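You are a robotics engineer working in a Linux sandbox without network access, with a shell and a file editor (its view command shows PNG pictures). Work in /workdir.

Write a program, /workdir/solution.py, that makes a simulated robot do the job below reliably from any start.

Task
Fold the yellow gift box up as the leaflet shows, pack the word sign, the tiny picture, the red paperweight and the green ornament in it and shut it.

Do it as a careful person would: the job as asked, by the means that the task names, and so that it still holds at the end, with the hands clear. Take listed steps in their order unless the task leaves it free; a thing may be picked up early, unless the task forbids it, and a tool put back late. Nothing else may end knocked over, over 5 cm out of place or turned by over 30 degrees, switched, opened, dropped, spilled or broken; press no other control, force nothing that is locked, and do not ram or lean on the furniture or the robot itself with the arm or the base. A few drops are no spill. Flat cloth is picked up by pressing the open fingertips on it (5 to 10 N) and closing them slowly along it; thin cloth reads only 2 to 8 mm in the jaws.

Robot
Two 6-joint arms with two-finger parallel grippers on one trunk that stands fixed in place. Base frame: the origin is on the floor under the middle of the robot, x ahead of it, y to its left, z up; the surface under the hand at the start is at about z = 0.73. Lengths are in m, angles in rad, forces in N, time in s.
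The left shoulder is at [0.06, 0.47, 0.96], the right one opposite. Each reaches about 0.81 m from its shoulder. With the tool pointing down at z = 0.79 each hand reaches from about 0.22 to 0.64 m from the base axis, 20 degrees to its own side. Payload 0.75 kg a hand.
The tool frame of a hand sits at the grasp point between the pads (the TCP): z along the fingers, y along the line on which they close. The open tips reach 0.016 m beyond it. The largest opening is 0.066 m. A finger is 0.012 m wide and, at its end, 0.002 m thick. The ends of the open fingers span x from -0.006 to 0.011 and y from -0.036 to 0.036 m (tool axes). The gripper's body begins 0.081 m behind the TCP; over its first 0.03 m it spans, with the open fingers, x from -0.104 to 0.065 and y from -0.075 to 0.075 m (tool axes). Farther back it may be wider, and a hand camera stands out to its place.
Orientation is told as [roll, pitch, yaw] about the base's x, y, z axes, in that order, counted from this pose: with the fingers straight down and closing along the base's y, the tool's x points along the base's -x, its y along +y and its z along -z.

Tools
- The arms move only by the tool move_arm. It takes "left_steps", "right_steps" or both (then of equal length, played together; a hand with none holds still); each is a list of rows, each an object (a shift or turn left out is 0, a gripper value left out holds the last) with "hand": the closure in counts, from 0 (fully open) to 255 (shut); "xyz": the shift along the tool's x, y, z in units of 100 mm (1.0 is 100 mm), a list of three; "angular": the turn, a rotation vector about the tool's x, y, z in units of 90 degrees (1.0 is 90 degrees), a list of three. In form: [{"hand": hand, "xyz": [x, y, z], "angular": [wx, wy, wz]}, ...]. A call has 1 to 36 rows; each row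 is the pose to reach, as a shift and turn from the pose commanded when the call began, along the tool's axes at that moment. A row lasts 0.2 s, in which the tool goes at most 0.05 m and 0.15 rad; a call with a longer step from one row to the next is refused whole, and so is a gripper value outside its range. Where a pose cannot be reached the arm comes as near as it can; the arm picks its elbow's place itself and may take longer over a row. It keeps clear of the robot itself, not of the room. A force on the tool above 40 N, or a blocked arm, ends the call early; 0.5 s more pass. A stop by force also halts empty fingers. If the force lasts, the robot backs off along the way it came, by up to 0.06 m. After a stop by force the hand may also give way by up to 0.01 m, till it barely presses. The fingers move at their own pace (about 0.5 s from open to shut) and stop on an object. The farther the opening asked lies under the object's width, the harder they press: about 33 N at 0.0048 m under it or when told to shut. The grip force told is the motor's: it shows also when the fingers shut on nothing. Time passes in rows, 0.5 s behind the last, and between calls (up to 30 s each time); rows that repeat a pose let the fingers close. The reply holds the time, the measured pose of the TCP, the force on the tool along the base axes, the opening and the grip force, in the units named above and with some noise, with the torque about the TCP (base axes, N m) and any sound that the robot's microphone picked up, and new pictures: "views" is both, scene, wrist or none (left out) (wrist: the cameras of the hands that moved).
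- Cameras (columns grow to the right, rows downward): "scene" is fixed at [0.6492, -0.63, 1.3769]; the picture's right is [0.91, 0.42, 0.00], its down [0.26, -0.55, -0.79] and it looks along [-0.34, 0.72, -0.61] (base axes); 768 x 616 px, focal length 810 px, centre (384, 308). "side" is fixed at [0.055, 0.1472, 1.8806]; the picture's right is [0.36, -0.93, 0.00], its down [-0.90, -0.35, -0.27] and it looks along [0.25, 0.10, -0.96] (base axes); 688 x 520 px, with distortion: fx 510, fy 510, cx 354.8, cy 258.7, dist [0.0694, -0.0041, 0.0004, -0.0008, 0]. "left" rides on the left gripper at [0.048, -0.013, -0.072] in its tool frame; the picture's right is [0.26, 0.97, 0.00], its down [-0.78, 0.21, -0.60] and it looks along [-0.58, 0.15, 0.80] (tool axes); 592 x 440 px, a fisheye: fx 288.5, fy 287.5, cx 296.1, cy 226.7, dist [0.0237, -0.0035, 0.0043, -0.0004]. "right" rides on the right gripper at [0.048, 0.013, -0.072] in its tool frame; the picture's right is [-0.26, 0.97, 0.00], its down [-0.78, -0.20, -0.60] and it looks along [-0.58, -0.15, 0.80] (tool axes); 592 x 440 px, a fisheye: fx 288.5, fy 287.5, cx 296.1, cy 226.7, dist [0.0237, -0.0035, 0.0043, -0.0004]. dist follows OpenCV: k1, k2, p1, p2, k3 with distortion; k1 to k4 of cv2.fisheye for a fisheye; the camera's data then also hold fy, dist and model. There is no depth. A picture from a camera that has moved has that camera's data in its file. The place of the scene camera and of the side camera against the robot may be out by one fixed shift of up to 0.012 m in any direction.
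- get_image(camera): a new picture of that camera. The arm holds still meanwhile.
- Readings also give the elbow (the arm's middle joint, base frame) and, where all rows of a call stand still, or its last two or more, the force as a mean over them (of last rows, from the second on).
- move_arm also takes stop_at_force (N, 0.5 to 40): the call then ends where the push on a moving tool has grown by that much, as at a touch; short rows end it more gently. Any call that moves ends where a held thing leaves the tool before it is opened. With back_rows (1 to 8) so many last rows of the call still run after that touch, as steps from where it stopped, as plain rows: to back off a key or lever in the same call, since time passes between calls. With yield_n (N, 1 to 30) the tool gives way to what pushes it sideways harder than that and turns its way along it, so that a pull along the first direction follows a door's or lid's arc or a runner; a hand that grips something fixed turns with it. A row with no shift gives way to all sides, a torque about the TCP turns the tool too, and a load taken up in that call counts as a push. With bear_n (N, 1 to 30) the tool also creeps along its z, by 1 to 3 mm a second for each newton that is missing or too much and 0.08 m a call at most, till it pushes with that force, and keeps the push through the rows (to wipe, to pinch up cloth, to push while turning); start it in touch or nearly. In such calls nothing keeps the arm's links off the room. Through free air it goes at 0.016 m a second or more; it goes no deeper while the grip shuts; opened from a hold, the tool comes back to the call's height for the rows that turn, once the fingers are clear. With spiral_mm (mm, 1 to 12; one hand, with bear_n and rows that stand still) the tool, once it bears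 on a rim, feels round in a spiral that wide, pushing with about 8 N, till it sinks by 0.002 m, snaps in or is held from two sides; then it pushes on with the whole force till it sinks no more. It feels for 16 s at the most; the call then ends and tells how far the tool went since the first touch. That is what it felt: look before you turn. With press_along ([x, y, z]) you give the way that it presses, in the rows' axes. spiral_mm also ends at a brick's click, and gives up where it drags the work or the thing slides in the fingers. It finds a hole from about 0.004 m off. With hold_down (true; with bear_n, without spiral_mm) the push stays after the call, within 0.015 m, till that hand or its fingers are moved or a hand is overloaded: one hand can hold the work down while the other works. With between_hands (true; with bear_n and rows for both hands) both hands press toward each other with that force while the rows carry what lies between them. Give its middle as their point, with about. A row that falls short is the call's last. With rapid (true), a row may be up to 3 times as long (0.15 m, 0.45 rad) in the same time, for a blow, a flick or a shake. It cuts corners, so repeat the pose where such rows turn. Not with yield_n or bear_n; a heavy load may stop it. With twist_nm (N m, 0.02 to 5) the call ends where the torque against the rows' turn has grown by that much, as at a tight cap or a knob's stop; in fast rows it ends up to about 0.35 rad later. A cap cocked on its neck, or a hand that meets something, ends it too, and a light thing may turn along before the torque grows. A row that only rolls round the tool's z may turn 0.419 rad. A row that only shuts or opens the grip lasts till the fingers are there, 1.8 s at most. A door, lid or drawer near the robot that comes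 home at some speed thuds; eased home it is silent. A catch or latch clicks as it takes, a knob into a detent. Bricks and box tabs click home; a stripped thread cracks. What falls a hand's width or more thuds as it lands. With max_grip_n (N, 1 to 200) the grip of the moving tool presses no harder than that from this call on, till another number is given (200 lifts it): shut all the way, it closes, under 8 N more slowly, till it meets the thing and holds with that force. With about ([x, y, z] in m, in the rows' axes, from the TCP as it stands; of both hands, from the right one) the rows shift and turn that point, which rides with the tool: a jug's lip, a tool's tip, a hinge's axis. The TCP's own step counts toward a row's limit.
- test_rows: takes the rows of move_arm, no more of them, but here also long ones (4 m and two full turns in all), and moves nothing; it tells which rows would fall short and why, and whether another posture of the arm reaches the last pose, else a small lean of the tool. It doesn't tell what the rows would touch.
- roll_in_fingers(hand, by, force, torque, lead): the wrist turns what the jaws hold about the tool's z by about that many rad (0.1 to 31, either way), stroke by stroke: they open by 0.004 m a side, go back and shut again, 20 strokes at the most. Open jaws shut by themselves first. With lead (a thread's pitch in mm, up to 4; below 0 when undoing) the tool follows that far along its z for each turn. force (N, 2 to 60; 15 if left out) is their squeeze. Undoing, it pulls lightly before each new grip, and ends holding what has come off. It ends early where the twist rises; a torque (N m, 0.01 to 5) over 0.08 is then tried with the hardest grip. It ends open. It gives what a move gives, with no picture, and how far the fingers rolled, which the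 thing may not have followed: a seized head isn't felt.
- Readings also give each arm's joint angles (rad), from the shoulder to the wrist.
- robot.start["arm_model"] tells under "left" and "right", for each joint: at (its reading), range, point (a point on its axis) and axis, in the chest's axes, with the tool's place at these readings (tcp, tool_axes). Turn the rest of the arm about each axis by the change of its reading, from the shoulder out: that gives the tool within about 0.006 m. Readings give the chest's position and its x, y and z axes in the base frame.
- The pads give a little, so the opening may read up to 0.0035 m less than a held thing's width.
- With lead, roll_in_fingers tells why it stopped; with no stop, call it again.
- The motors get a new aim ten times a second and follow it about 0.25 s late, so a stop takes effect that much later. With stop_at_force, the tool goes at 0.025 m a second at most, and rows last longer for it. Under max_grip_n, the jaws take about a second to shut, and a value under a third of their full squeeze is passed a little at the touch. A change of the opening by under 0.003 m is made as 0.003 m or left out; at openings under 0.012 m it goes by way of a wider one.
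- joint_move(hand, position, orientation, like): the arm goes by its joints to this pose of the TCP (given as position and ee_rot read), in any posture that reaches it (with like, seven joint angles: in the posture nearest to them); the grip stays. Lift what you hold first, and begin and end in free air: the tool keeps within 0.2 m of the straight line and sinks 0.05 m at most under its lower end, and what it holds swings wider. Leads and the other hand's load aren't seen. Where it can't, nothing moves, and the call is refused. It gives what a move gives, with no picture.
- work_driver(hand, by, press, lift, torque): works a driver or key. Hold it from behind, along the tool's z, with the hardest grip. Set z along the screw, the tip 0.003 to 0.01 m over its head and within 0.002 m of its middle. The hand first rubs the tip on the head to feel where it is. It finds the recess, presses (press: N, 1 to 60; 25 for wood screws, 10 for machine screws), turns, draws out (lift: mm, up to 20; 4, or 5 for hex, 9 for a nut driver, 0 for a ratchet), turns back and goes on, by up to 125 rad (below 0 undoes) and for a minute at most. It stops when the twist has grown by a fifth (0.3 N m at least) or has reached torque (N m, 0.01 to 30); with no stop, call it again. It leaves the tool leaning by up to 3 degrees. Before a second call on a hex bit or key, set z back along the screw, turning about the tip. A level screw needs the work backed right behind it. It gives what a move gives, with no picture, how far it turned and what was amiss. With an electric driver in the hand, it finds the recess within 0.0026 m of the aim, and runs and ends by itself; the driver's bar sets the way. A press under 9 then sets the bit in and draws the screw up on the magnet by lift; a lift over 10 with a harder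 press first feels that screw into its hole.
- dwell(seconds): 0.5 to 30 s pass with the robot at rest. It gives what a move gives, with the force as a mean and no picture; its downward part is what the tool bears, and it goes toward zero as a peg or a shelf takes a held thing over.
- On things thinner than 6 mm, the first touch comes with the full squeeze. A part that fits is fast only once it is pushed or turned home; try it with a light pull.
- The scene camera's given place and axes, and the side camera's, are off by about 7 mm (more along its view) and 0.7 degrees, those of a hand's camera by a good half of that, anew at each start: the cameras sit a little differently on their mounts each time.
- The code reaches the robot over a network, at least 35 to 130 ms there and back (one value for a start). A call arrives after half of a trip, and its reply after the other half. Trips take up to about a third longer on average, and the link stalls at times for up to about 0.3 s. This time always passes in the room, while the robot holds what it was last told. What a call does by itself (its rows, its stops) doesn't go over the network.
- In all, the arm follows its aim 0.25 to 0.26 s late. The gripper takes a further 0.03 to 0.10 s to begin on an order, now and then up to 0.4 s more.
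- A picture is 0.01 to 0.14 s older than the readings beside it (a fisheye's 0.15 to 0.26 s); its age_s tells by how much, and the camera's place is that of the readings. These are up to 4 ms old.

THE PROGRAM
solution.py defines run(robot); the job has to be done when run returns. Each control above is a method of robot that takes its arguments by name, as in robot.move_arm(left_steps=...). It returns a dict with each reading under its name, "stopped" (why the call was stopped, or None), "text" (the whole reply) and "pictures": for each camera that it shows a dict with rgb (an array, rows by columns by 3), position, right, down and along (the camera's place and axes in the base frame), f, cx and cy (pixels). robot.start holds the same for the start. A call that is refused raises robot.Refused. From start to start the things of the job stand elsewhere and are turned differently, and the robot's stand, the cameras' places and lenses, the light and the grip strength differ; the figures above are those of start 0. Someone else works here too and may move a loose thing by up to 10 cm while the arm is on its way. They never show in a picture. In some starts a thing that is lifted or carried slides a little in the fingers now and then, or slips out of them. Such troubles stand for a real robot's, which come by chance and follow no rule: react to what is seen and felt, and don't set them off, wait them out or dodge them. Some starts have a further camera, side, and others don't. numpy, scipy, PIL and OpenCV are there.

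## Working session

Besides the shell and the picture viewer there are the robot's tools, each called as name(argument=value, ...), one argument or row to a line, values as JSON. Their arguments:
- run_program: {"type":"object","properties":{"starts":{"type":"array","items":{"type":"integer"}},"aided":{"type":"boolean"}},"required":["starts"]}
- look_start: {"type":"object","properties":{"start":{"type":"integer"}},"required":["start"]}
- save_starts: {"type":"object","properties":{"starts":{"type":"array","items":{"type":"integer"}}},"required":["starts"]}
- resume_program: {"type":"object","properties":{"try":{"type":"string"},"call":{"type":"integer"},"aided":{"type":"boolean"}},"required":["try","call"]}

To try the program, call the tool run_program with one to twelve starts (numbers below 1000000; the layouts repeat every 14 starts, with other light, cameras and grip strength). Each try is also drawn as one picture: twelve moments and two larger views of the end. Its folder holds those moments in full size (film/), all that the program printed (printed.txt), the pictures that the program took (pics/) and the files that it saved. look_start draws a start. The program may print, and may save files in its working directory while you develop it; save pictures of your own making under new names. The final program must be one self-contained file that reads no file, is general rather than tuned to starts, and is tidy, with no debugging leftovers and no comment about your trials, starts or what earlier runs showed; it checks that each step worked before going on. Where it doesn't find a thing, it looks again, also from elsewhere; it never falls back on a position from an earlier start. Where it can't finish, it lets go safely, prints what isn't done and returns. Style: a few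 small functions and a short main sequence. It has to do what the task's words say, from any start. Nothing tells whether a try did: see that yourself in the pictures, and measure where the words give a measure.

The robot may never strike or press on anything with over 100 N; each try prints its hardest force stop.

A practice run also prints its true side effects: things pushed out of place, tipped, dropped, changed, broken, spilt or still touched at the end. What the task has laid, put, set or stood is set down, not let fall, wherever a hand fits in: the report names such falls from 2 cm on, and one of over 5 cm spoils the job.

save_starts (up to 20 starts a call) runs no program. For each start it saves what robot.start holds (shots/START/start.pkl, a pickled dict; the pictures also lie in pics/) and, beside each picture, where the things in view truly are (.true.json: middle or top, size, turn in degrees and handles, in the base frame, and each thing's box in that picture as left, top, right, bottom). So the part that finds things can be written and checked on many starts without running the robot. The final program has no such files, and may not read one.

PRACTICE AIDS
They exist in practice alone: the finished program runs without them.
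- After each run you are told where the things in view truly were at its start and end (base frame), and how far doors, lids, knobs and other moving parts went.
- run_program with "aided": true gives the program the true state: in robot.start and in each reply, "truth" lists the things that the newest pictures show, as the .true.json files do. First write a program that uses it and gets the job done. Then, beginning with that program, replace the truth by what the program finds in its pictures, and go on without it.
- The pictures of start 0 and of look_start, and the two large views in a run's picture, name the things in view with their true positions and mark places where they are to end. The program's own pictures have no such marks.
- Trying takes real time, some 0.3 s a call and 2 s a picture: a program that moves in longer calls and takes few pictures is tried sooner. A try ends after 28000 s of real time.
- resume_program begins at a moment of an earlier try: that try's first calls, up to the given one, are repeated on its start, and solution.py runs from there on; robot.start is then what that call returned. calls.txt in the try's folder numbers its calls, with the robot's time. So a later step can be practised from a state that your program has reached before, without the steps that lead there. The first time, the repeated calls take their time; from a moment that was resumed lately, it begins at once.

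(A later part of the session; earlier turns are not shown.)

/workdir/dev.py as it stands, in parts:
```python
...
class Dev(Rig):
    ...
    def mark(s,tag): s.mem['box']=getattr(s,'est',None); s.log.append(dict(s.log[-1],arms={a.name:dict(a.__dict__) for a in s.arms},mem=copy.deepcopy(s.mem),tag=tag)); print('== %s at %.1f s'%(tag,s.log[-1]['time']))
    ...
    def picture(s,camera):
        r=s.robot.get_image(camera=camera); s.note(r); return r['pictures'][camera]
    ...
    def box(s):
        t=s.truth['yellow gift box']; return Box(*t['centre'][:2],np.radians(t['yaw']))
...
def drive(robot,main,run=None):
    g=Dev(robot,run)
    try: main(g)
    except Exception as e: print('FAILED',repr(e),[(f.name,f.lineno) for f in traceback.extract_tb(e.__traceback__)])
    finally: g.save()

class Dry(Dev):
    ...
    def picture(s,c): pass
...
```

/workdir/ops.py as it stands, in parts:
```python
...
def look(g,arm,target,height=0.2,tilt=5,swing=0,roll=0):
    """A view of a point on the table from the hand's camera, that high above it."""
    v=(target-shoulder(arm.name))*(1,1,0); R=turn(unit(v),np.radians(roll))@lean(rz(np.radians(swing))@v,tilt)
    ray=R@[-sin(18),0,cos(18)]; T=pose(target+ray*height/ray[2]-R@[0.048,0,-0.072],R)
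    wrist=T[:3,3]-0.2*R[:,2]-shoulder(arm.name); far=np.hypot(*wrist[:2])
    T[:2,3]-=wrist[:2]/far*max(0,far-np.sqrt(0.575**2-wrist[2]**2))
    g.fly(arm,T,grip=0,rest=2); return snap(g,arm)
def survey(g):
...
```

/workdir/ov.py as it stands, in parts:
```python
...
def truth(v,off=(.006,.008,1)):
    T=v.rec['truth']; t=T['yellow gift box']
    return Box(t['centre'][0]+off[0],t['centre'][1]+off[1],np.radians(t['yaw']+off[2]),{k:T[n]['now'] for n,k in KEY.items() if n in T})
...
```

View /workdir/pics/m.png

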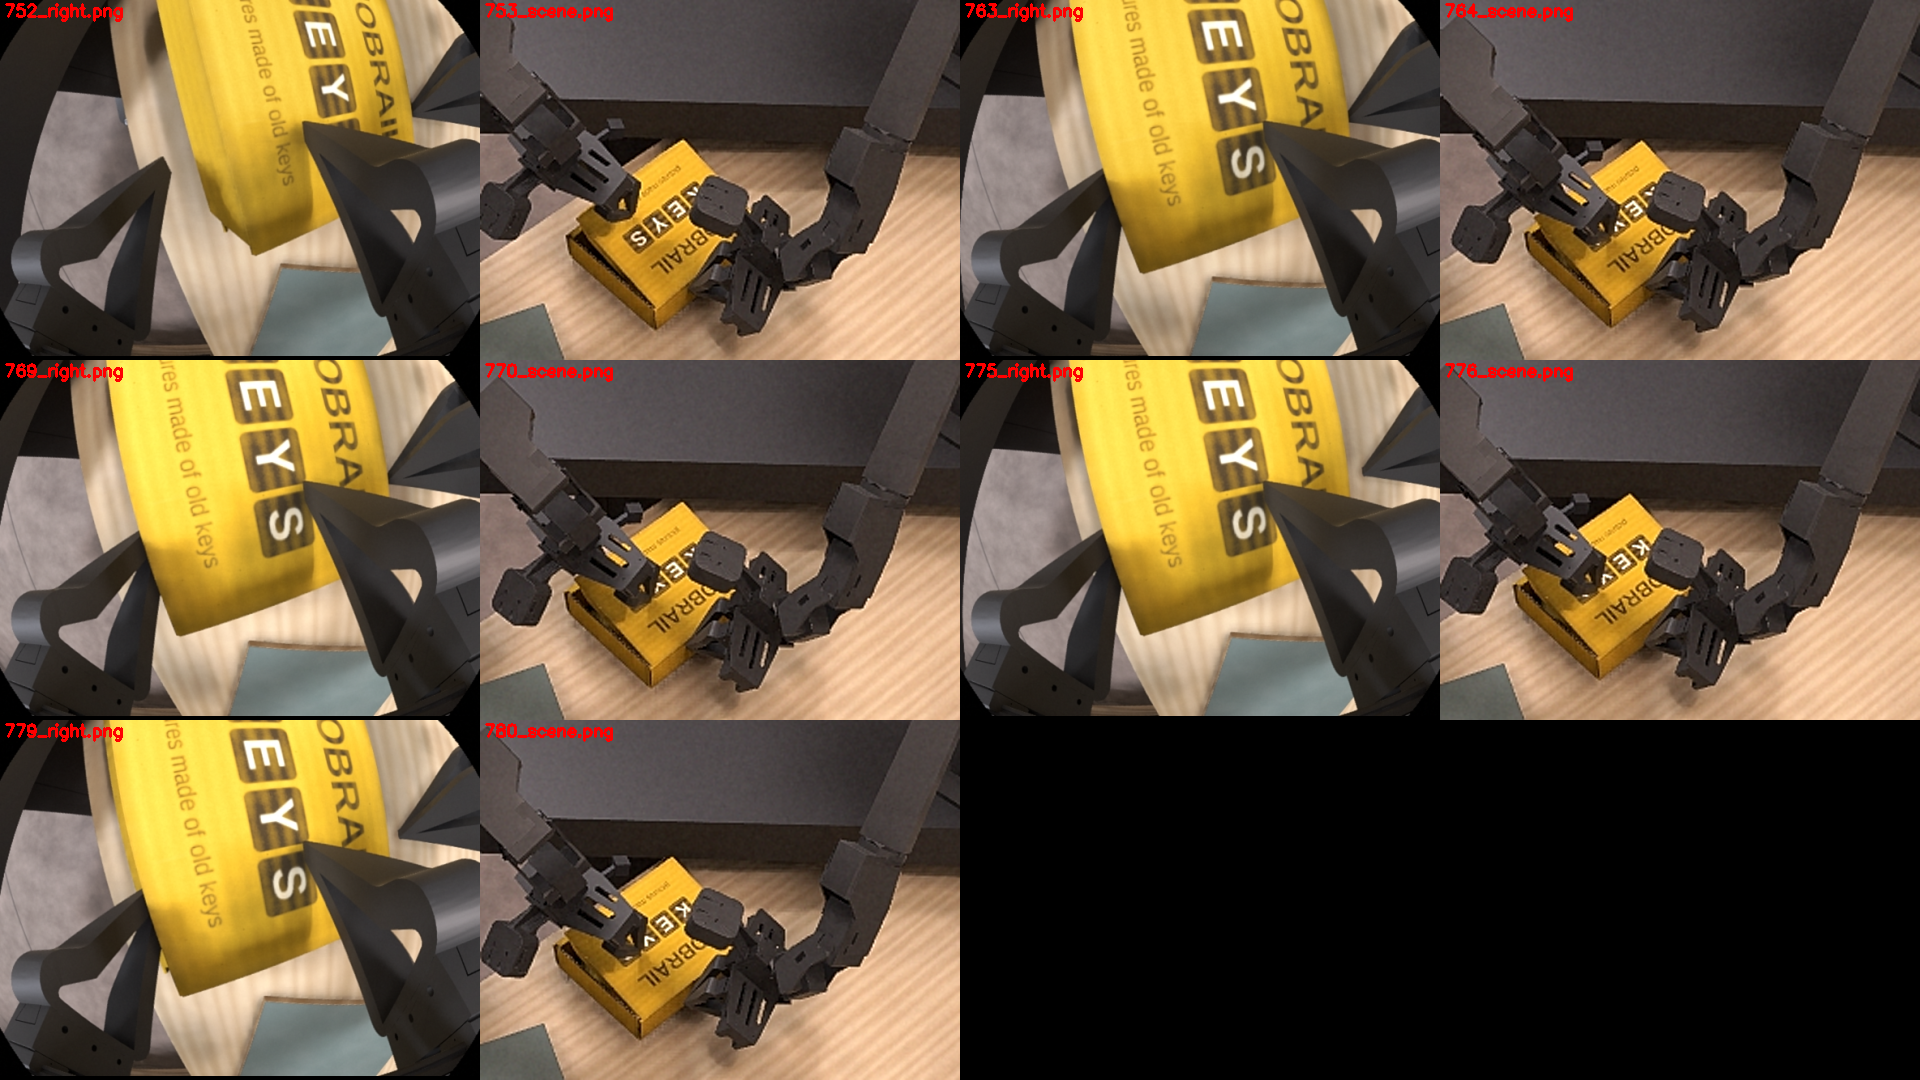

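```bash
cd /workdir && cp solution.py sol_tuck.py; cat > solution.py <<'E'
import sys,time; sys.path.insert(0,'/workdir')
from dev import *; from pack import *
def run(robot): drive(robot,main)
def main(g):
    import io,contextlib
    t=time.process_time()
    with contextlib.redirect_stdout(io.StringIO()): box=survey(g)
    g.est=box; g.mark('surveyed'); T=g.truth['yellow gift box']
    print('err',((np.array([box.x,box.y])-T['centre'][:2])*1e3).round(1),round(np.degrees(box.yaw)-T['yaw'],1),round(box.share,2),'cpu %.0f'%(time.process_time()-t))
    b=np.array(g.truth['gift board']['centre'])
    look(g,g.right,b,height=.24,tilt=10)
    for n in ('word sign','tiny picture'): look(g,g.right,np.array(g.truth[n]['centre']),height=.15,tilt=15)
    look(g,g.right,b,height=.18,tilt=10,swing=60); g.picture('scene')
E
```

```text
(no output)
```

run_program(
  starts=[0,2,3,4,5,6,7,8,9,10,11,13],
  aided=true,
)

```text
start 0: the program ran to its end; ended at 80 s after 27 calls; force stops 0; side effects: none; picture: runs/068_start0/film.png
truly, at the start (base frame, m): yellow gift box middle [0.325, 0.118, 0.731], turned -18.0 degrees; word sign middle [0.516, -0.037, 0.75], turned -32.0 degrees; yellow gift box inside top [0.326, 0.119, 0.733], turned -18.0 degrees; tiny picture middle [0.594, -0.103, 0.748], turned -46.0 degrees; red paperweight middle [0.451, -0.113, 0.751], turned -24.0 degrees; green ornament middle [0.526, -0.171, 0.75], turned -58.0 degrees; yellow gift box back wall middle [0.353, 0.204, 0.731], turned to -0.0 degrees (shut 90.0, open 0.0); yellow gift box right side middle [0.425, 0.085, 0.731], turned to 0.0 degrees (shut 90.0, open 0.0); yellow gift box inner wall middle [0.284, -0.012, 0.731], turned to 0.0 degrees (shut 90.0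, open 0.0); yellow gift box front wall middle [0.297, 0.032, 0.731], turned to -0.0 degrees (shut 90.0, open 0.0); yellow gift box left side middle [0.225, 0.15, 0.731], turned to 0.0 degrees (shut 90.0, open 0.0); yellow gift box right front ear middle [0.397, -0.002, 0.731], turned to 0.0 degrees (shut 90.0, open 0.0); yellow gift box wall top middle [0.29, 0.01, 0.731], turned to -0.0 degrees (shut 90.0, open 0.0); yellow gift box right back ear middle [0.452, 0.171, 0.731], turned to 0.0 degrees (shut 90.0, open 0.0); yellow gift box left back ear middle [0.253, 0.235, 0.731], turned to 0.0 degrees (shut 90.0, open 0.0); yellow gift box left front ear middle [0.197, 0.063, 0.731], turned to 0.0 degrees (shut 90.0, open 0.0)
truly, at the end (base frame, m): yellow gift box middle [0.325, 0.118, 0.731], turned -18.0 degrees; word sign middle [0.516, -0.037, 0.75], turned -32.0 degrees; yellow gift box inside top [0.326, 0.119, 0.733], turned -18.0 degrees; tiny picture middle [0.594, -0.103, 0.748], turned -46.0 degrees; red paperweight middle [0.451, -0.113, 0.751], turned -24.0 degrees; green ornament middle [0.526, -0.171, 0.75], turned -58.0 degrees; yellow gift box left lid wing middle [0.288, 0.316, 0.731], turned to 0.0 degrees (shut 90.0, open 0.0); yellow gift box lid middle [0.379, 0.284, 0.731], turned to 0.0 degrees (shut 90.0, open 0.0); yellow gift box left back ear middle [0.253, 0.235, 0.731], turned to 0.0 degrees (shut 90.0, open 0.0); yellow gift box back wall middle [0.353, 0.204, 0.731], turned to -0.0 degrees (shut 90.0, open 0.0); yellow gift box lid flap middle [0.403, 0.361, 0.731], turned to 0.0 degrees (shut 90.0, open 0.0); yellow gift box left side middle [0.225, 0.15, 0.731], turned to 0.0 degrees (shut 90.0, open 0.0); yellow gift box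 right lid wing middle [0.47, 0.258, 0.731], turned to 0.0 degrees (shut 90.0, open 0.0); yellow gift box right back ear middle [0.452, 0.171, 0.731], turned to 0.0 degrees (shut 90.0, open 0.0); yellow gift box right side middle [0.425, 0.085, 0.731], turned to 0.0 degrees (shut 90.0, open 0.0); yellow gift box left front ear middle [0.197, 0.063, 0.731], turned to 0.0 degrees (shut 90.0, open 0.0)
truly, parts that move: yellow gift box back wall turns from 90 (shut) to 0 (open) degrees: -0 at the start, -0 to -0 on the way, -0 at the end; yellow gift box right side turns from 90 (shut) to 0 (open) degrees: 0 at the start, 0 to 0 on the way, 0 at the end; yellow gift box inner wall turns from 90 (shut) to 0 (open) degrees: 0 at the start, 0 to 0 on the way, 0 at the end; yellow gift box front wall turns from 90 (shut) to 0 (open) degrees: -0 at the start, -0 to -0 on the way, -0 at the end; yellow gift box left side turns from 90 (shut) to 0 (open) degrees: 0 at the start, 0 to 0 on the way, 0 at the end; yellow gift box right front ear turns from 90 (shut) to 0 (open) degrees: 0 at the start, 0 to 0 on the way, 0 at the end; yellow gift box wall top turns from 90 (shut) to 0 (open) degrees: -0 at the start, -0 to -0 on the way, -0 at the end; yellow gift box right back ear turns from 90 (shut) to 0 (open) degrees: 0 at the start, 0 to 0 on the way, 0 at the end
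== surveyed at 79.9 s
err [-1.9  4.1] 0.6 0.94 cpu 11
FAILED KeyError('gift board') [('drive', 57), ('main', 10)]

start 2: the program ran to its end; ended at 83 s after 27 calls; force stops 0; side effects: none; picture: runs/068_start2/film.png
truly, at the start (base frame, m): yellow gift box middle [0.311, 0.103, 0.731], turned -35.0 degrees; word sign middle [0.566, -0.016, 0.75], turned -58.0 degrees; yellow gift box inside top [0.312, 0.104, 0.733], turned -35.0 degrees; tiny picture middle [0.607, -0.11, 0.748], turned -72.0 degrees; red paperweight middle [0.474, -0.056, 0.751], turned -50.0 degrees; green ornament middle [0.516, -0.141, 0.75], turned -84.0 degrees; yellow gift box back wall middle [0.363, 0.177, 0.731], turned to -0.0 degrees (shut 90.0, open 0.0); yellow gift box lid middle [0.412, 0.246, 0.731], turned to 0.0 degrees (shut 90.0, open 0.0); yellow gift box right back ear middle [0.448, 0.116, 0.731], turned to 0.0 degrees (shut 90.0, open 0.0); yellow gift box right lid wing middle [0.491, 0.193, 0.731], turned to 0.0 degrees (shut 90.0, open 0.0); yellow gift box left back ear middle [0.277, 0.237, 0.731], turned to 0.0 degrees (shut 90.0, open 0.0); yellow gift box right side middle [0.397, 0.042, 0.731], turned to 0.0 degrees (shut 90.0, open 0.0); yellow gift box left lid wing middle [0.335, 0.303, 0.731], turned to 0.0 degrees (shut 90.0, open 0.0); yellow gift box left side middle [0.225, 0.164, 0.731], turned to 0.0 degrees (shut 90.0, open 0.0); yellow gift box lid flap middle [0.459, 0.312, 0.731], turned to 0.0 degrees (shut 90.0, open 0.0); yellow gift box right front ear middle [0.344, -0.032, 0.731], turned to 0.0 degrees (shut 90.0, open 0.0)
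truly, at the end (base frame, m): yellow gift box middle [0.311, 0.103, 0.731], turned -35.0 degrees; word sign middle [0.566, -0.016, 0.75], turned -58.0 degrees; yellow gift box inside top [0.312, 0.104, 0.733], turned -35.0 degrees; tiny picture middle [0.607, -0.11, 0.748], turned -72.0 degrees; red paperweight middle [0.474, -0.056, 0.751], turned -50.0 degrees; green ornament middle [0.516, -0.141, 0.75], turned -84.0 degrees; yellow gift box left lid wing middle [0.335, 0.303, 0.731], turned to 0.0 degrees (shut 90.0, open 0.0); yellow gift box left back ear middle [0.277, 0.237, 0.731], turned to 0.0 degrees (shut 90.0, open 0.0); yellow gift box lid middle [0.412, 0.246, 0.731], turned to 0.0 degrees (shut 90.0, open 0.0); yellow gift box back wall middle [0.363, 0.177, 0.731], turned to -0.0 degrees (shut 90.0, open 0.0); yellow gift box left side middle [0.225, 0.164, 0.731], turned to 0.0 degrees (shut 90.0, open 0.0); yellow gift box lid flap middle [0.459, 0.312, 0.731], turned to 0.0 degrees (shut 90.0, open 0.0); yellow gift box right lid wing middle [0.491, 0.193, 0.731], turned to 0.0 degrees (shut 90.0, open 0.0); yellow gift box right back ear middle [0.448, 0.116, 0.731], turned to 0.0 degrees (shut 90.0, open 0.0); yellow gift box left front ear middle [0.173, 0.089, 0.731], turned to 0.0 degrees (shut 90.0, open 0.0); yellow gift box right front ear middle [0.344, -0.032, 0.731], turned to 0.0 degrees (shut 90.0, open 0.0)
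truly, parts that move: yellow gift box back wall turns from 90 (shut) to 0 (open) degrees: -0 at the start, -0 to -0 on the way, -0 at the end; yellow gift box lid turns from 90 (shut) to 0 (open) degrees: 0 at the start, 0 to 0 on the way, 0 at the end; yellow gift box right back ear turns from 90 (shut) to 0 (open) degrees: 0 at the start, 0 to 0 on the way, 0 at the end; yellow gift box right lid wing turns from 90 (shut) to 0 (open) degrees: 0 at the start, 0 to 0 on the way, 0 at the end; yellow gift box left back ear turns from 90 (shut) to 0 (open) degrees: 0 at the start, 0 to 0 on the way, 0 at the end; yellow gift box right side turns from 90 (shut) to 0 (open) degrees: 0 at the start, 0 to 0 on the way, 0 at the end; yellow gift box left lid wing turns from 90 (shut) to 0 (open) degrees: 0 at the start, 0 to 0 on the way, 0 at the end; yellow gift box left side turns from 90 (shut) to 0 (open) degrees: 0 at the start, 0 to 0 on the way, 0 at the end
== surveyed at 82.7 s
err [-3.  -0.9] -0.4 0.97 cpu 11
FAILED KeyError('gift board') [('drive', 57), ('main', 10)]

start 3: the program ran to its end; ended at 96 s after 36 calls; force stops 0; side effects: none; picture: runs/068_start3/film.png
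truly, at the start (base frame, m): yellow gift box middle [0.287, 0.104, 0.731], turned -31.0 degrees; word sign middle [0.517, -0.06, 0.75], turned -41.0 degrees; yellow gift box inside top [0.288, 0.105, 0.733], turned -31.0 degrees; tiny picture middle [0.584, -0.138, 0.748], turned -55.0 degrees; red paperweight middle [0.441, -0.125, 0.751], turned -33.0 degrees; green ornament middle [0.506, -0.194, 0.75], turned -67.0 degrees; gift board middle [0.508, -0.123, 0.734], turned -47.0 degrees; yellow gift box right front ear middle [0.331, -0.028, 0.731], turned to 0.0 degrees (shut 90.0, open 0.0); yellow gift box back wall middle [0.333, 0.182, 0.731], turned to -0.0 degrees (shut 90.0, open 0.0); yellow gift box right back ear middle [0.423, 0.128, 0.731], turned to 0.0 degrees (shut 90.0, open 0.0); yellow gift box lid middle [0.376, 0.255, 0.731], turned to 0.0 degrees (shut 90.0, open 0.0); yellow gift box left back ear middle [0.242, 0.234, 0.731], turned to 0.0 degrees (shut 90.0, open 0.0); yellow gift box right side middle [0.378, 0.05, 0.731], turned to 0.0 degrees (shut 90.0, open 0.0); yellow gift box left side middle [0.196, 0.157, 0.731], turned to 0.0 degrees (shut 90.0, open 0.0); yellow gift box right lid wing middle [0.46, 0.208, 0.731], turned to 0.0 degrees (shut 90.0, open 0.0); yellow gift box front wall middle [0.241, 0.026, 0.731], turned to -0.0 degrees (shut 90.0, open 0.0)
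truly, at the end (base frame, m): yellow gift box middle [0.287, 0.104, 0.731], turned -31.0 degrees; word sign middle [0.517, -0.06, 0.75], turned -41.0 degrees; yellow gift box inside top [0.288, 0.105, 0.733], turned -31.0 degrees; tiny picture middle [0.584, -0.138, 0.748], turned -55.0 degrees; red paperweight middle [0.441, -0.125, 0.751], turned -33.0 degrees; green ornament middle [0.506, -0.194, 0.75], turned -67.0 degrees; gift board middle [0.508, -0.123, 0.734], turned -47.0 degrees; yellow gift box left lid wing middle [0.295, 0.305, 0.731], turned to 0.0 degrees (shut 90.0, open 0.0); yellow gift box right front ear middle [0.331, -0.028, 0.731], turned to 0.0 degrees (shut 90.0, open 0.0); yellow gift box lid middle [0.376, 0.255, 0.731], turned to 0.0 degrees (shut 90.0, open 0.0); yellow gift box left back ear middle [0.242, 0.234, 0.731], turned to 0.0 degrees (shut 90.0, open 0.0); yellow gift box lid flap middle [0.417, 0.324, 0.731], turned to 0.0 degrees (shut 90.0, open 0.0); yellow gift box back wall middle [0.333, 0.182, 0.731], turned to -0.0 degrees (shut 90.0, open 0.0); yellow gift box right side middle [0.378, 0.05, 0.731], turned to 0.0 degrees (shut 90.0, open 0.0); yellow gift box left side middle [0.196, 0.157, 0.731], turned to 0.0 degrees (shut 90.0, open 0.0); yellow gift box right lid wing middle [0.46, 0.208, 0.731], turned to 0.0 degrees (shut 90.0, open 0.0)
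truly, parts that move: yellow gift box right front ear turns from 90 (shut) to 0 (open) degrees: 0 at the start, 0 to 0 on the way, 0 at the end; yellow gift box back wall turns from 90 (shut) to 0 (open) degrees: -0 at the start, -0 to -0 on the way, -0 at the end; yellow gift box right back ear turns from 90 (shut) to 0 (open) degrees: 0 at the start, 0 to 0 on the way, 0 at the end; yellow gift box lid turns from 90 (shut) to 0 (open) degrees: 0 at the start, 0 to 0 on the way, 0 at the end; yellow gift box left back ear turns from 90 (shut) to 0 (open) degrees: 0 at the start, 0 to 0 on the way, 0 at the end; yellow gift box right side turns from 90 (shut) to 0 (open) degrees: 0 at the start, 0 to 0 on the way, 0 at the end; yellow gift box left side turns from 90 (shut) to 0 (open) degrees: 0 at the start, 0 to 0 on the way, 0 at the end; yellow gift box right lid wing turns from 90 (shut) to 0 (open) degrees: 0 at the start, 0 to 0 on the way, 0 at the end
== surveyed at 83.6 s
err [0.4 4.7] 1.5 0.93 cpu 11

start 4: the program ran to its end; ended at 81 s after 27 calls; force stops 0; side effects: none; picture: runs/068_start4/film.png
truly, at the start (base frame, m): yellow gift box middle [0.311, 0.161, 0.731], turned -33.0 degrees; word sign middle [0.598, -0.034, 0.75], turned -64.0 degrees; yellow gift box inside top [0.312, 0.163, 0.733], turned -33.0 degrees; tiny picture middle [0.629, -0.131, 0.748], turned -78.0 degrees; red paperweight middle [0.503, -0.064, 0.751], turned -56.0 degrees; green ornament middle [0.536, -0.153, 0.75], turned -90.0 degrees; yellow gift box right side middle [0.399, 0.104, 0.731], turned to 0.0 degrees (shut 90.0, open 0.0); yellow gift box right back ear middle [0.448, 0.179, 0.731], turned to 0.0 degrees (shut 90.0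, open 0.0); yellow gift box back wall middle [0.361, 0.237, 0.731], turned to -0.0 degrees (shut 90.0, open 0.0); yellow gift box right front ear middle [0.349, 0.027, 0.731], turned to 0.0 degrees (shut 90.0, open 0.0); yellow gift box front wall middle [0.262, 0.086, 0.731], turned to -0.0 degrees (shut 90.0, open 0.0); yellow gift box right lid wing middle [0.488, 0.258, 0.731], turned to 0.0 degrees (shut 90.0, open 0.0); yellow gift box lid middle [0.407, 0.308, 0.731], turned to 0.0 degrees (shut 90.0, open 0.0); yellow gift box wall top middle [0.249, 0.067, 0.731], turned to -0.0 degrees (shut 90.0, open 0.0); yellow gift box left side middle [0.223, 0.219, 0.731], turned to 0.0 degrees (shut 90.0, open 0.0); yellow gift box left back ear middle [0.273, 0.294, 0.731], turned to 0.0 degrees (shut 90.0, open 0.0)
truly, at the end (base frame, m): yellow gift box middle [0.311, 0.161, 0.731], turned -33.0 degrees; word sign middle [0.598, -0.034, 0.75], turned -64.0 degrees; yellow gift box inside top [0.312, 0.163, 0.733], turned -33.0 degrees; tiny picture middle [0.629, -0.131, 0.748], turned -78.0 degrees; red paperweight middle [0.503, -0.064, 0.751], turned -56.0 degrees; green ornament middle [0.536, -0.153, 0.75], turned -90.0 degrees; yellow gift box left back ear middle [0.273, 0.294, 0.731], turned to 0.0 degrees (shut 90.0, open 0.0); yellow gift box left lid wing middle [0.329, 0.362, 0.731], turned to 0.0 degrees (shut 90.0, open 0.0); yellow gift box back wall middle [0.361, 0.237, 0.731], turned to -0.0 degrees (shut 90.0, open 0.0); yellow gift box lid middle [0.407, 0.308, 0.731], turned to 0.0 degrees (shut 90.0, open 0.0); yellow gift box left side middle [0.223, 0.219, 0.731], turned to 0.0 degrees (shut 90.0, open 0.0); yellow gift box lid flap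 middle [0.451, 0.375, 0.731], turned to 0.0 degrees (shut 90.0, open 0.0); yellow gift box right lid wing middle [0.488, 0.258, 0.731], turned to 0.0 degrees (shut 90.0, open 0.0); yellow gift box right back ear middle [0.448, 0.179, 0.731], turned to 0.0 degrees (shut 90.0, open 0.0); yellow gift box left front ear middle [0.173, 0.142, 0.731], turned to 0.0 degrees (shut 90.0, open 0.0); yellow gift box front wall middle [0.262, 0.086, 0.731], turned to -0.0 degrees (shut 90.0, open 0.0)
truly, parts that move: yellow gift box right side turns from 90 (shut) to 0 (open) degrees: 0 at the start, 0 to 0 on the way, 0 at the end; yellow gift box right back ear turns from 90 (shut) to 0 (open) degrees: 0 at the start, 0 to 0 on the way, 0 at the end; yellow gift box back wall turns from 90 (shut) to 0 (open) degrees: -0 at the start, -0 to -0 on the way, -0 at the end; yellow gift box right front ear turns from 90 (shut) to 0 (open) degrees: 0 at the start, 0 to 0 on the way, 0 at the end; yellow gift box front wall turns from 90 (shut) to 0 (open) degrees: -0 at the start, -0 to -0 on the way, -0 at the end; yellow gift box right lid wing turns from 90 (shut) to 0 (open) degrees: 0 at the start, 0 to 0 on the way, 0 at the end; yellow gift box lid turns from 90 (shut) to 0 (open) degrees: 0 at the start, 0 to 0 on the way, 0 at the end; yellow gift box wall top turns from 90 (shut) to 0 (open) degrees: -0 at the start, -0 to -0 on the way, -0 at the end
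== surveyed at 80.7 s
err [-2.5 -2.9] -0.3 0.91 cpu 11
FAILED KeyError('gift board') [('drive', 57), ('main', 10)]

start 5: the program ran to its end; ended at 90 s after 36 calls; force stops 0; side effects: none; picture: runs/068_start5/film.png
truly, at the start (base frame, m): yellow gift box middle [0.329, -0.023, 0.731], turned -89.0 degrees; word sign middle [0.449, -0.223, 0.75], turned -79.0 degrees; yellow gift box inside top [0.331, -0.023, 0.733], turned -89.0 degrees; tiny picture middle [0.452, -0.325, 0.748], turned -93.0 degrees; red paperweight middle [0.349, -0.226, 0.751], turned -71.0 degrees; green ornament middle [0.357, -0.321, 0.75], turned -105.0 degrees; yellow gift box back wall middle [0.419, -0.021, 0.731], turned to -0.0 degrees (shut 90.0, open 0.0); yellow gift box left side middle [0.326, 0.082, 0.731], turned to 0.0 degrees (shut 90.0, open 0.0); yellow gift box left back ear middle [0.416, 0.084, 0.731], turned to 0.0 degrees (shut 90.0, open 0.0); yellow gift box front wall middle [0.239, -0.026, 0.731], turned to -0.0 degrees (shut 90.0, open 0.0); yellow gift box left front ear middle [0.235, 0.079, 0.731], turned to 0.0 degrees (shut 90.0, open 0.0); yellow gift box right side middle [0.332, -0.128, 0.731], turned to 0.0 degrees (shut 90.0, open 0.0); yellow gift box wall top middle [0.216, -0.026, 0.731], turned to -0.0 degrees (shut 90.0, open 0.0); yellow gift box right back ear middle [0.421, -0.126, 0.731], turned to 0.0 degrees (shut 90.0, open 0.0); yellow gift box lid middle [0.504, -0.019, 0.731], turned to -0.0 degrees (shut 90.0, open 0.0); yellow gift box inner wall middle [0.193, -0.027, 0.731], turned to -0.0 degrees (shut 90.0, open 0.0)
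truly, at the end (base frame, m): yellow gift box middle [0.329, -0.023, 0.731], turned -89.0 degrees; word sign middle [0.449, -0.223, 0.75], turned -79.0 degrees; yellow gift box inside top [0.331, -0.023, 0.733], turned -89.0 degrees; tiny picture middle [0.452, -0.325, 0.748], turned -93.0 degrees; red paperweight middle [0.349, -0.226, 0.751], turned -71.0 degrees; green ornament middle [0.357, -0.321, 0.75], turned -105.0 degrees; gift board middle [0.402, -0.267, 0.734], turned -85.0 degrees; yellow gift box right back ear middle [0.421, -0.126, 0.731], turned to 0.0 degrees (shut 90.0, open 0.0); yellow gift box right side middle [0.332, -0.128, 0.731], turned to 0.0 degrees (shut 90.0, open 0.0); yellow gift box right lid wing middle [0.509, -0.114, 0.731], turned to 0.0 degrees (shut 90.0, open 0.0); yellow gift box right front ear middle [0.24, -0.13, 0.731], turned to 0.0 degrees (shut 90.0, open 0.0); yellow gift box back wall middle [0.419, -0.021, 0.731], turned to -0.0 degrees (shut 90.0, open 0.0); yellow gift box lid middle [0.504, -0.019, 0.731], turned to -0.0 degrees (shut 90.0, open 0.0); yellow gift box left side middle [0.326, 0.082, 0.731], turned to 0.0 degrees (shut 90.0, open 0.0); yellow gift box left front ear middle [0.235, 0.079, 0.731], turned to 0.0 degrees (shut 90.0, open 0.0); yellow gift box front wall middle [0.239, -0.026, 0.731], turned to -0.0 degrees (shut 90.0, open 0.0)
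truly, parts that move: yellow gift box back wall turns from 90 (shut) to 0 (open) degrees: -0 at the start, -0 to -0 on the way, -0 at the end; yellow gift box left side turns from 90 (shut) to 0 (open) degrees: 0 at the start, 0 to 0 on the way, 0 at the end; yellow gift box left back ear turns from 90 (shut) to 0 (open) degrees: 0 at the start, 0 to 0 on the way, 0 at the end; yellow gift box front wall turns from 90 (shut) to 0 (open) degrees: -0 at the start, -0 to -0 on the way, -0 at the end; yellow gift box left front ear turns from 90 (shut) to 0 (open) degrees: 0 at the start, 0 to 0 on the way, 0 at the end; yellow gift box right side turns from 90 (shut) to 0 (open) degrees: 0 at the start, 0 to 0 on the way, 0 at the end; yellow gift box wall top turns from 90 (shut) to 0 (open) degrees: -0 at the start, -0 to -0 on the way, -0 at the end; yellow gift box right back ear turns from 90 (shut) to 0 (open) degrees: 0 at the start, 0 to 0 on the way, 0 at the end
== surveyed at 78.1 s
err [-3.1 -2.6] -0.2 0.96 cpu 11

start 6: the program ran to its end; ended at 79 s after 27 calls; force stops 0; side effects: none; picture: runs/068_start6/film.png
truly, at the start (base frame, m): yellow gift box middle [0.335, 0.173, 0.731], turned -9.0 degrees; word sign middle [0.516, -0.043, 0.75], turned -36.0 degrees; yellow gift box inside top [0.335, 0.175, 0.733], turned -9.0 degrees; tiny picture middle [0.588, -0.115, 0.748], turned -50.0 degrees; red paperweight middle [0.445, -0.113, 0.751], turned -28.0 degrees; green ornament middle [0.515, -0.177, 0.75], turned -62.0 degrees; yellow gift box right side middle [0.439, 0.157, 0.731], turned to 0.0 degrees (shut 90.0, open 0.0); yellow gift box back wall middle [0.349, 0.263, 0.731], turned to -0.0 degrees (shut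 90.0, open 0.0); yellow gift box right back ear middle [0.452, 0.246, 0.731], turned to 0.0 degrees (shut 90.0, open 0.0); yellow gift box front wall middle [0.321, 0.084, 0.731], turned to -0.0 degrees (shut 90.0, open 0.0); yellow gift box right front ear middle [0.425, 0.067, 0.731], turned to 0.0 degrees (shut 90.0, open 0.0); yellow gift box wall top middle [0.318, 0.061, 0.731], turned to -0.0 degrees (shut 90.0, open 0.0); yellow gift box left side middle [0.231, 0.189, 0.731], turned to 0.0 degrees (shut 90.0, open 0.0); yellow gift box inner wall middle [0.314, 0.039, 0.731], turned to 0.0 degrees (shut 90.0, open 0.0); yellow gift box left back ear middle [0.245, 0.278, 0.731], turned to 0.0 degrees (shut 90.0, open 0.0); yellow gift box lid middle [0.362, 0.347, 0.731], turned to 0.0 degrees (shut 90.0, open 0.0)
truly, at the end (base frame, m): yellow gift box middle [0.335, 0.173, 0.731], turned -9.0 degrees; word sign middle [0.516, -0.043, 0.75], turned -36.0 degrees; yellow gift box inside top [0.335, 0.175, 0.733], turned -9.0 degrees; tiny picture middle [0.588, -0.115, 0.748], turned -50.0 degrees; red paperweight middle [0.445, -0.113, 0.751], turned -28.0 degrees; green ornament middle [0.515, -0.177, 0.75], turned -62.0 degrees; yellow gift box left back ear middle [0.245, 0.278, 0.731], turned to 0.0 degrees (shut 90.0, open 0.0); yellow gift box back wall middle [0.349, 0.263, 0.731], turned to -0.0 degrees (shut 90.0, open 0.0); yellow gift box left lid wing middle [0.268, 0.364, 0.731], turned to 0.0 degrees (shut 90.0, open 0.0); yellow gift box lid middle [0.362, 0.347, 0.731], turned to 0.0 degrees (shut 90.0, open 0.0); yellow gift box left side middle [0.231, 0.189, 0.731], turned to 0.0 degrees (shut 90.0, open 0.0); yellow gift box lid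 flap middle [0.374, 0.426, 0.731], turned to 0.0 degrees (shut 90.0, open 0.0); yellow gift box right back ear middle [0.452, 0.246, 0.731], turned to 0.0 degrees (shut 90.0, open 0.0); yellow gift box right lid wing middle [0.456, 0.334, 0.731], turned to 0.0 degrees (shut 90.0, open 0.0); yellow gift box right side middle [0.439, 0.157, 0.731], turned to 0.0 degrees (shut 90.0, open 0.0); yellow gift box left front ear middle [0.217, 0.099, 0.731], turned to 0.0 degrees (shut 90.0, open 0.0)
truly, parts that move: yellow gift box right side turns from 90 (shut) to 0 (open) degrees: 0 at the start, 0 to 0 on the way, 0 at the end; yellow gift box back wall turns from 90 (shut) to 0 (open) degrees: -0 at the start, -0 to -0 on the way, -0 at the end; yellow gift box right back ear turns from 90 (shut) to 0 (open) degrees: 0 at the start, 0 to 0 on the way, 0 at the end; yellow gift box front wall turns from 90 (shut) to 0 (open) degrees: -0 at the start, -0 to -0 on the way, -0 at the end; yellow gift box right front ear turns from 90 (shut) to 0 (open) degrees: 0 at the start, 0 to 0 on the way, 0 at the end; yellow gift box wall top turns from 90 (shut) to 0 (open) degrees: -0 at the start, -0 to -0 on the way, -0 at the end; yellow gift box left side turns from 90 (shut) to 0 (open) degrees: 0 at the start, 0 to 0 on the way, 0 at the end; yellow gift box inner wall turns from 90 (shut) to 0 (open) degrees: 0 at the start, 0 to 0 on the way, 0 at the end
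== surveyed at 78.8 s
err [4.4 1.8] -0.0 0.96 cpu 10
FAILED KeyError('gift board') [('drive', 57), ('main', 10)]

start 7: the program ran to its end; ended at 90 s after 36 calls; force stops 0; side effects: none; picture: runs/068_start7/film.png
truly, at the start (base frame, m): yellow gift box middle [0.352, 0.197, 0.731], turned -55.0 degrees; word sign middle [0.506, -0.021, 0.75], turned -32.0 degrees; yellow gift box inside top [0.353, 0.198, 0.733], turned -55.0 degrees; tiny picture middle [0.583, -0.088, 0.748], turned -46.0 degrees; red paperweight middle [0.44, -0.096, 0.751], turned -24.0 degrees; green ornament middle [0.515, -0.155, 0.75], turned -58.0 degrees; yellow gift box back wall middle [0.426, 0.248, 0.731], turned to -0.0 degrees (shut 90.0, open 0.0); yellow gift box right side middle [0.412, 0.111, 0.731], turned to 0.0 degrees (shut 90.0, open 0.0); yellow gift box front wall middle [0.278, 0.146, 0.731], turned to -0.0 degrees (shut 90.0, open 0.0); yellow gift box right back ear middle [0.485, 0.162, 0.731], turned to 0.0 degrees (shut 90.0, open 0.0); yellow gift box wall top middle [0.259, 0.133, 0.731], turned to -0.0 degrees (shut 90.0, open 0.0); yellow gift box left side middle [0.292, 0.284, 0.731], turned to 0.0 degrees (shut 90.0, open 0.0); yellow gift box right front ear middle [0.336, 0.059, 0.731], turned to 0.0 degrees (shut 90.0, open 0.0); yellow gift box left back ear middle [0.366, 0.334, 0.731], turned to 0.0 degrees (shut 90.0, open 0.0); yellow gift box inner wall middle [0.24, 0.12, 0.731], turned to 0.0 degrees (shut 90.0, open 0.0); yellow gift box lid middle [0.496, 0.297, 0.731], turned to 0.0 degrees (shut 90.0, open 0.0)
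truly, at the end (base frame, m): yellow gift box middle [0.352, 0.197, 0.731], turned -55.0 degrees; word sign middle [0.506, -0.021, 0.75], turned -32.0 degrees; yellow gift box inside top [0.353, 0.198, 0.733], turned -55.0 degrees; tiny picture middle [0.583, -0.088, 0.748], turned -46.0 degrees; red paperweight middle [0.44, -0.096, 0.751], turned -24.0 degrees; green ornament middle [0.515, -0.155, 0.75], turned -58.0 degrees; gift board middle [0.506, -0.085, 0.734], turned -38.0 degrees; yellow gift box left side middle [0.292, 0.284, 0.731], turned to 0.0 degrees (shut 90.0, open 0.0); yellow gift box left back ear middle [0.366, 0.334, 0.731], turned to 0.0 degrees (shut 90.0, open 0.0); yellow gift box left front ear middle [0.217, 0.232, 0.731], turned to 0.0 degrees (shut 90.0, open 0.0); yellow gift box right front ear middle [0.336, 0.059, 0.731], turned to 0.0 degrees (shut 90.0, open 0.0); yellow gift box right side middle [0.412, 0.111, 0.731], turned to 0.0 degrees (shut 90.0, open 0.0); yellow gift box back wall middle [0.426, 0.248, 0.731], turned to -0.0 degrees (shut 90.0, open 0.0); yellow gift box front wall middle [0.278, 0.146, 0.731], turned to -0.0 degrees (shut 90.0, open 0.0); yellow gift box wall top middle [0.259, 0.133, 0.731], turned to -0.0 degrees (shut 90.0, open 0.0); yellow gift box left lid wing middle [0.444, 0.377, 0.731], turned to 0.0 degrees (shut 90.0, open 0.0)
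truly, parts that move: yellow gift box back wall turns from 90 (shut) to 0 (open) degrees: -0 at the start, -0 to -0 on the way, -0 at the end; yellow gift box right side turns from 90 (shut) to 0 (open) degrees: 0 at the start, 0 to 0 on the way, 0 at the end; yellow gift box front wall turns from 90 (shut) to 0 (open) degrees: -0 at the start, -0 to -0 on the way, -0 at the end; yellow gift box right back ear turns from 90 (shut) to 0 (open) degrees: 0 at the start, 0 to 0 on the way, 0 at the end; yellow gift box wall top turns from 90 (shut) to 0 (open) degrees: -0 at the start, -0 to -0 on the way, -0 at the end; yellow gift box left side turns from 90 (shut) to 0 (open) degrees: 0 at the start, 0 to 0 on the way, 0 at the end; yellow gift box right front ear turns from 90 (shut) to 0 (open) degrees: 0 at the start, 0 to 0 on the way, 0 at the end; yellow gift box left back ear turns from 90 (shut) to 0 (open) degrees: 0 at the start, 0 to 0 on the way, 0 at the end
== surveyed at 78.7 s
err [4.1 1.7] -0.5 0.96 cpu 11

start 8: the program ran to its end; ended at 92 s after 36 calls; force stops 0; side effects: none; picture: runs/068_start8/film.png
truly, at the start (base frame, m): yellow gift box middle [0.382, 0.159, 0.731], turned -84.0 degrees; word sign middle [0.541, -0.05, 0.75], turned -53.0 degrees; yellow gift box inside top [0.384, 0.159, 0.733], turned -84.0 degrees; tiny picture middle [0.589, -0.14, 0.748], turned -67.0 degrees; red paperweight middle [0.453, -0.096, 0.751], turned -45.0 degrees; green ornament middle [0.501, -0.178, 0.75], turned -79.0 degrees; yellow gift box left side middle [0.371, 0.264, 0.731], turned to 0.0 degrees (shut 90.0, open 0.0); yellow gift box front wall middle [0.292, 0.149, 0.731], turned to -0.0 degrees (shut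 90.0, open 0.0); yellow gift box left front ear middle [0.28, 0.254, 0.731], turned to 0.0 degrees (shut 90.0, open 0.0); yellow gift box wall top middle [0.27, 0.147, 0.731], turned to -0.0 degrees (shut 90.0, open 0.0); yellow gift box back wall middle [0.472, 0.169, 0.731], turned to -0.0 degrees (shut 90.0, open 0.0); yellow gift box left back ear middle [0.46, 0.273, 0.731], turned to 0.0 degrees (shut 90.0, open 0.0); yellow gift box inner wall middle [0.247, 0.145, 0.731], turned to 0.0 degrees (shut 90.0, open 0.0); yellow gift box right side middle [0.393, 0.055, 0.731], turned to 0.0 degrees (shut 90.0, open 0.0); yellow gift box right front ear middle [0.302, 0.045, 0.731], turned to 0.0 degrees (shut 90.0, open 0.0); yellow gift box right back ear middle [0.482, 0.065, 0.731], turned to 0.0 degrees (shut 90.0, open 0.0)
truly, at the end (base frame, m): yellow gift box middle [0.382, 0.159, 0.731], turned -84.0 degrees; word sign middle [0.541, -0.05, 0.75], turned -53.0 degrees; yellow gift box inside top [0.384, 0.159, 0.733], turned -84.0 degrees; tiny picture middle [0.589, -0.14, 0.748], turned -67.0 degrees; red paperweight middle [0.453, -0.096, 0.751], turned -45.0 degrees; green ornament middle [0.501, -0.178, 0.75], turned -79.0 degrees; gift board middle [0.519, -0.109, 0.734], turned -59.0 degrees; yellow gift box right back ear middle [0.482, 0.065, 0.731], turned to 0.0 degrees (shut 90.0, open 0.0); yellow gift box left front ear middle [0.28, 0.254, 0.731], turned to 0.0 degrees (shut 90.0, open 0.0); yellow gift box left side middle [0.371, 0.264, 0.731], turned to 0.0 degrees (shut 90.0, open 0.0); yellow gift box right lid wing middle [0.569, 0.083, 0.731], turned to 0.0 degrees (shut 90.0, open 0.0); yellow gift box right side middle [0.393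, 0.055, 0.731], turned to 0.0 degrees (shut 90.0, open 0.0); yellow gift box left back ear middle [0.46, 0.273, 0.731], turned to 0.0 degrees (shut 90.0, open 0.0); yellow gift box front wall middle [0.292, 0.149, 0.731], turned to -0.0 degrees (shut 90.0, open 0.0); yellow gift box wall top middle [0.27, 0.147, 0.731], turned to -0.0 degrees (shut 90.0, open 0.0); yellow gift box inner wall middle [0.247, 0.145, 0.731], turned to 0.0 degrees (shut 90.0, open 0.0)
truly, parts that move: yellow gift box left side turns from 90 (shut) to 0 (open) degrees: 0 at the start, 0 to 0 on the way, 0 at the end; yellow gift box front wall turns from 90 (shut) to 0 (open) degrees: -0 at the start, -0 to -0 on the way, -0 at the end; yellow gift box left front ear turns from 90 (shut) to 0 (open) degrees: 0 at the start, 0 to 0 on the way, 0 at the end; yellow gift box wall top turns from 90 (shut) to 0 (open) degrees: -0 at the start, -0 to -0 on the way, -0 at the end; yellow gift box back wall turns from 90 (shut) to 0 (open) degrees: -0 at the start, -0 to -0 on the way, -0 at the end; yellow gift box left back ear turns from 90 (shut) to 0 (open) degrees: 0 at the start, 0 to 0 on the way, 0 at the end; yellow gift box inner wall turns from 90 (shut) to 0 (open) degrees: 0 at the start, 0 to 0 on the way, 0 at the end; yellow gift box right side turns from 90 (shut) to 0 (open) degrees: 0 at the start, 0 to 0 on the way, 0 at the end
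== surveyed at 79.7 s
err [-2.5  0.1] 0.4 0.95 cpu 11

start 9: the program ran to its end; ended at 88 s after 36 calls; force stops 0; side effects: none; picture: runs/068_start9/film.png
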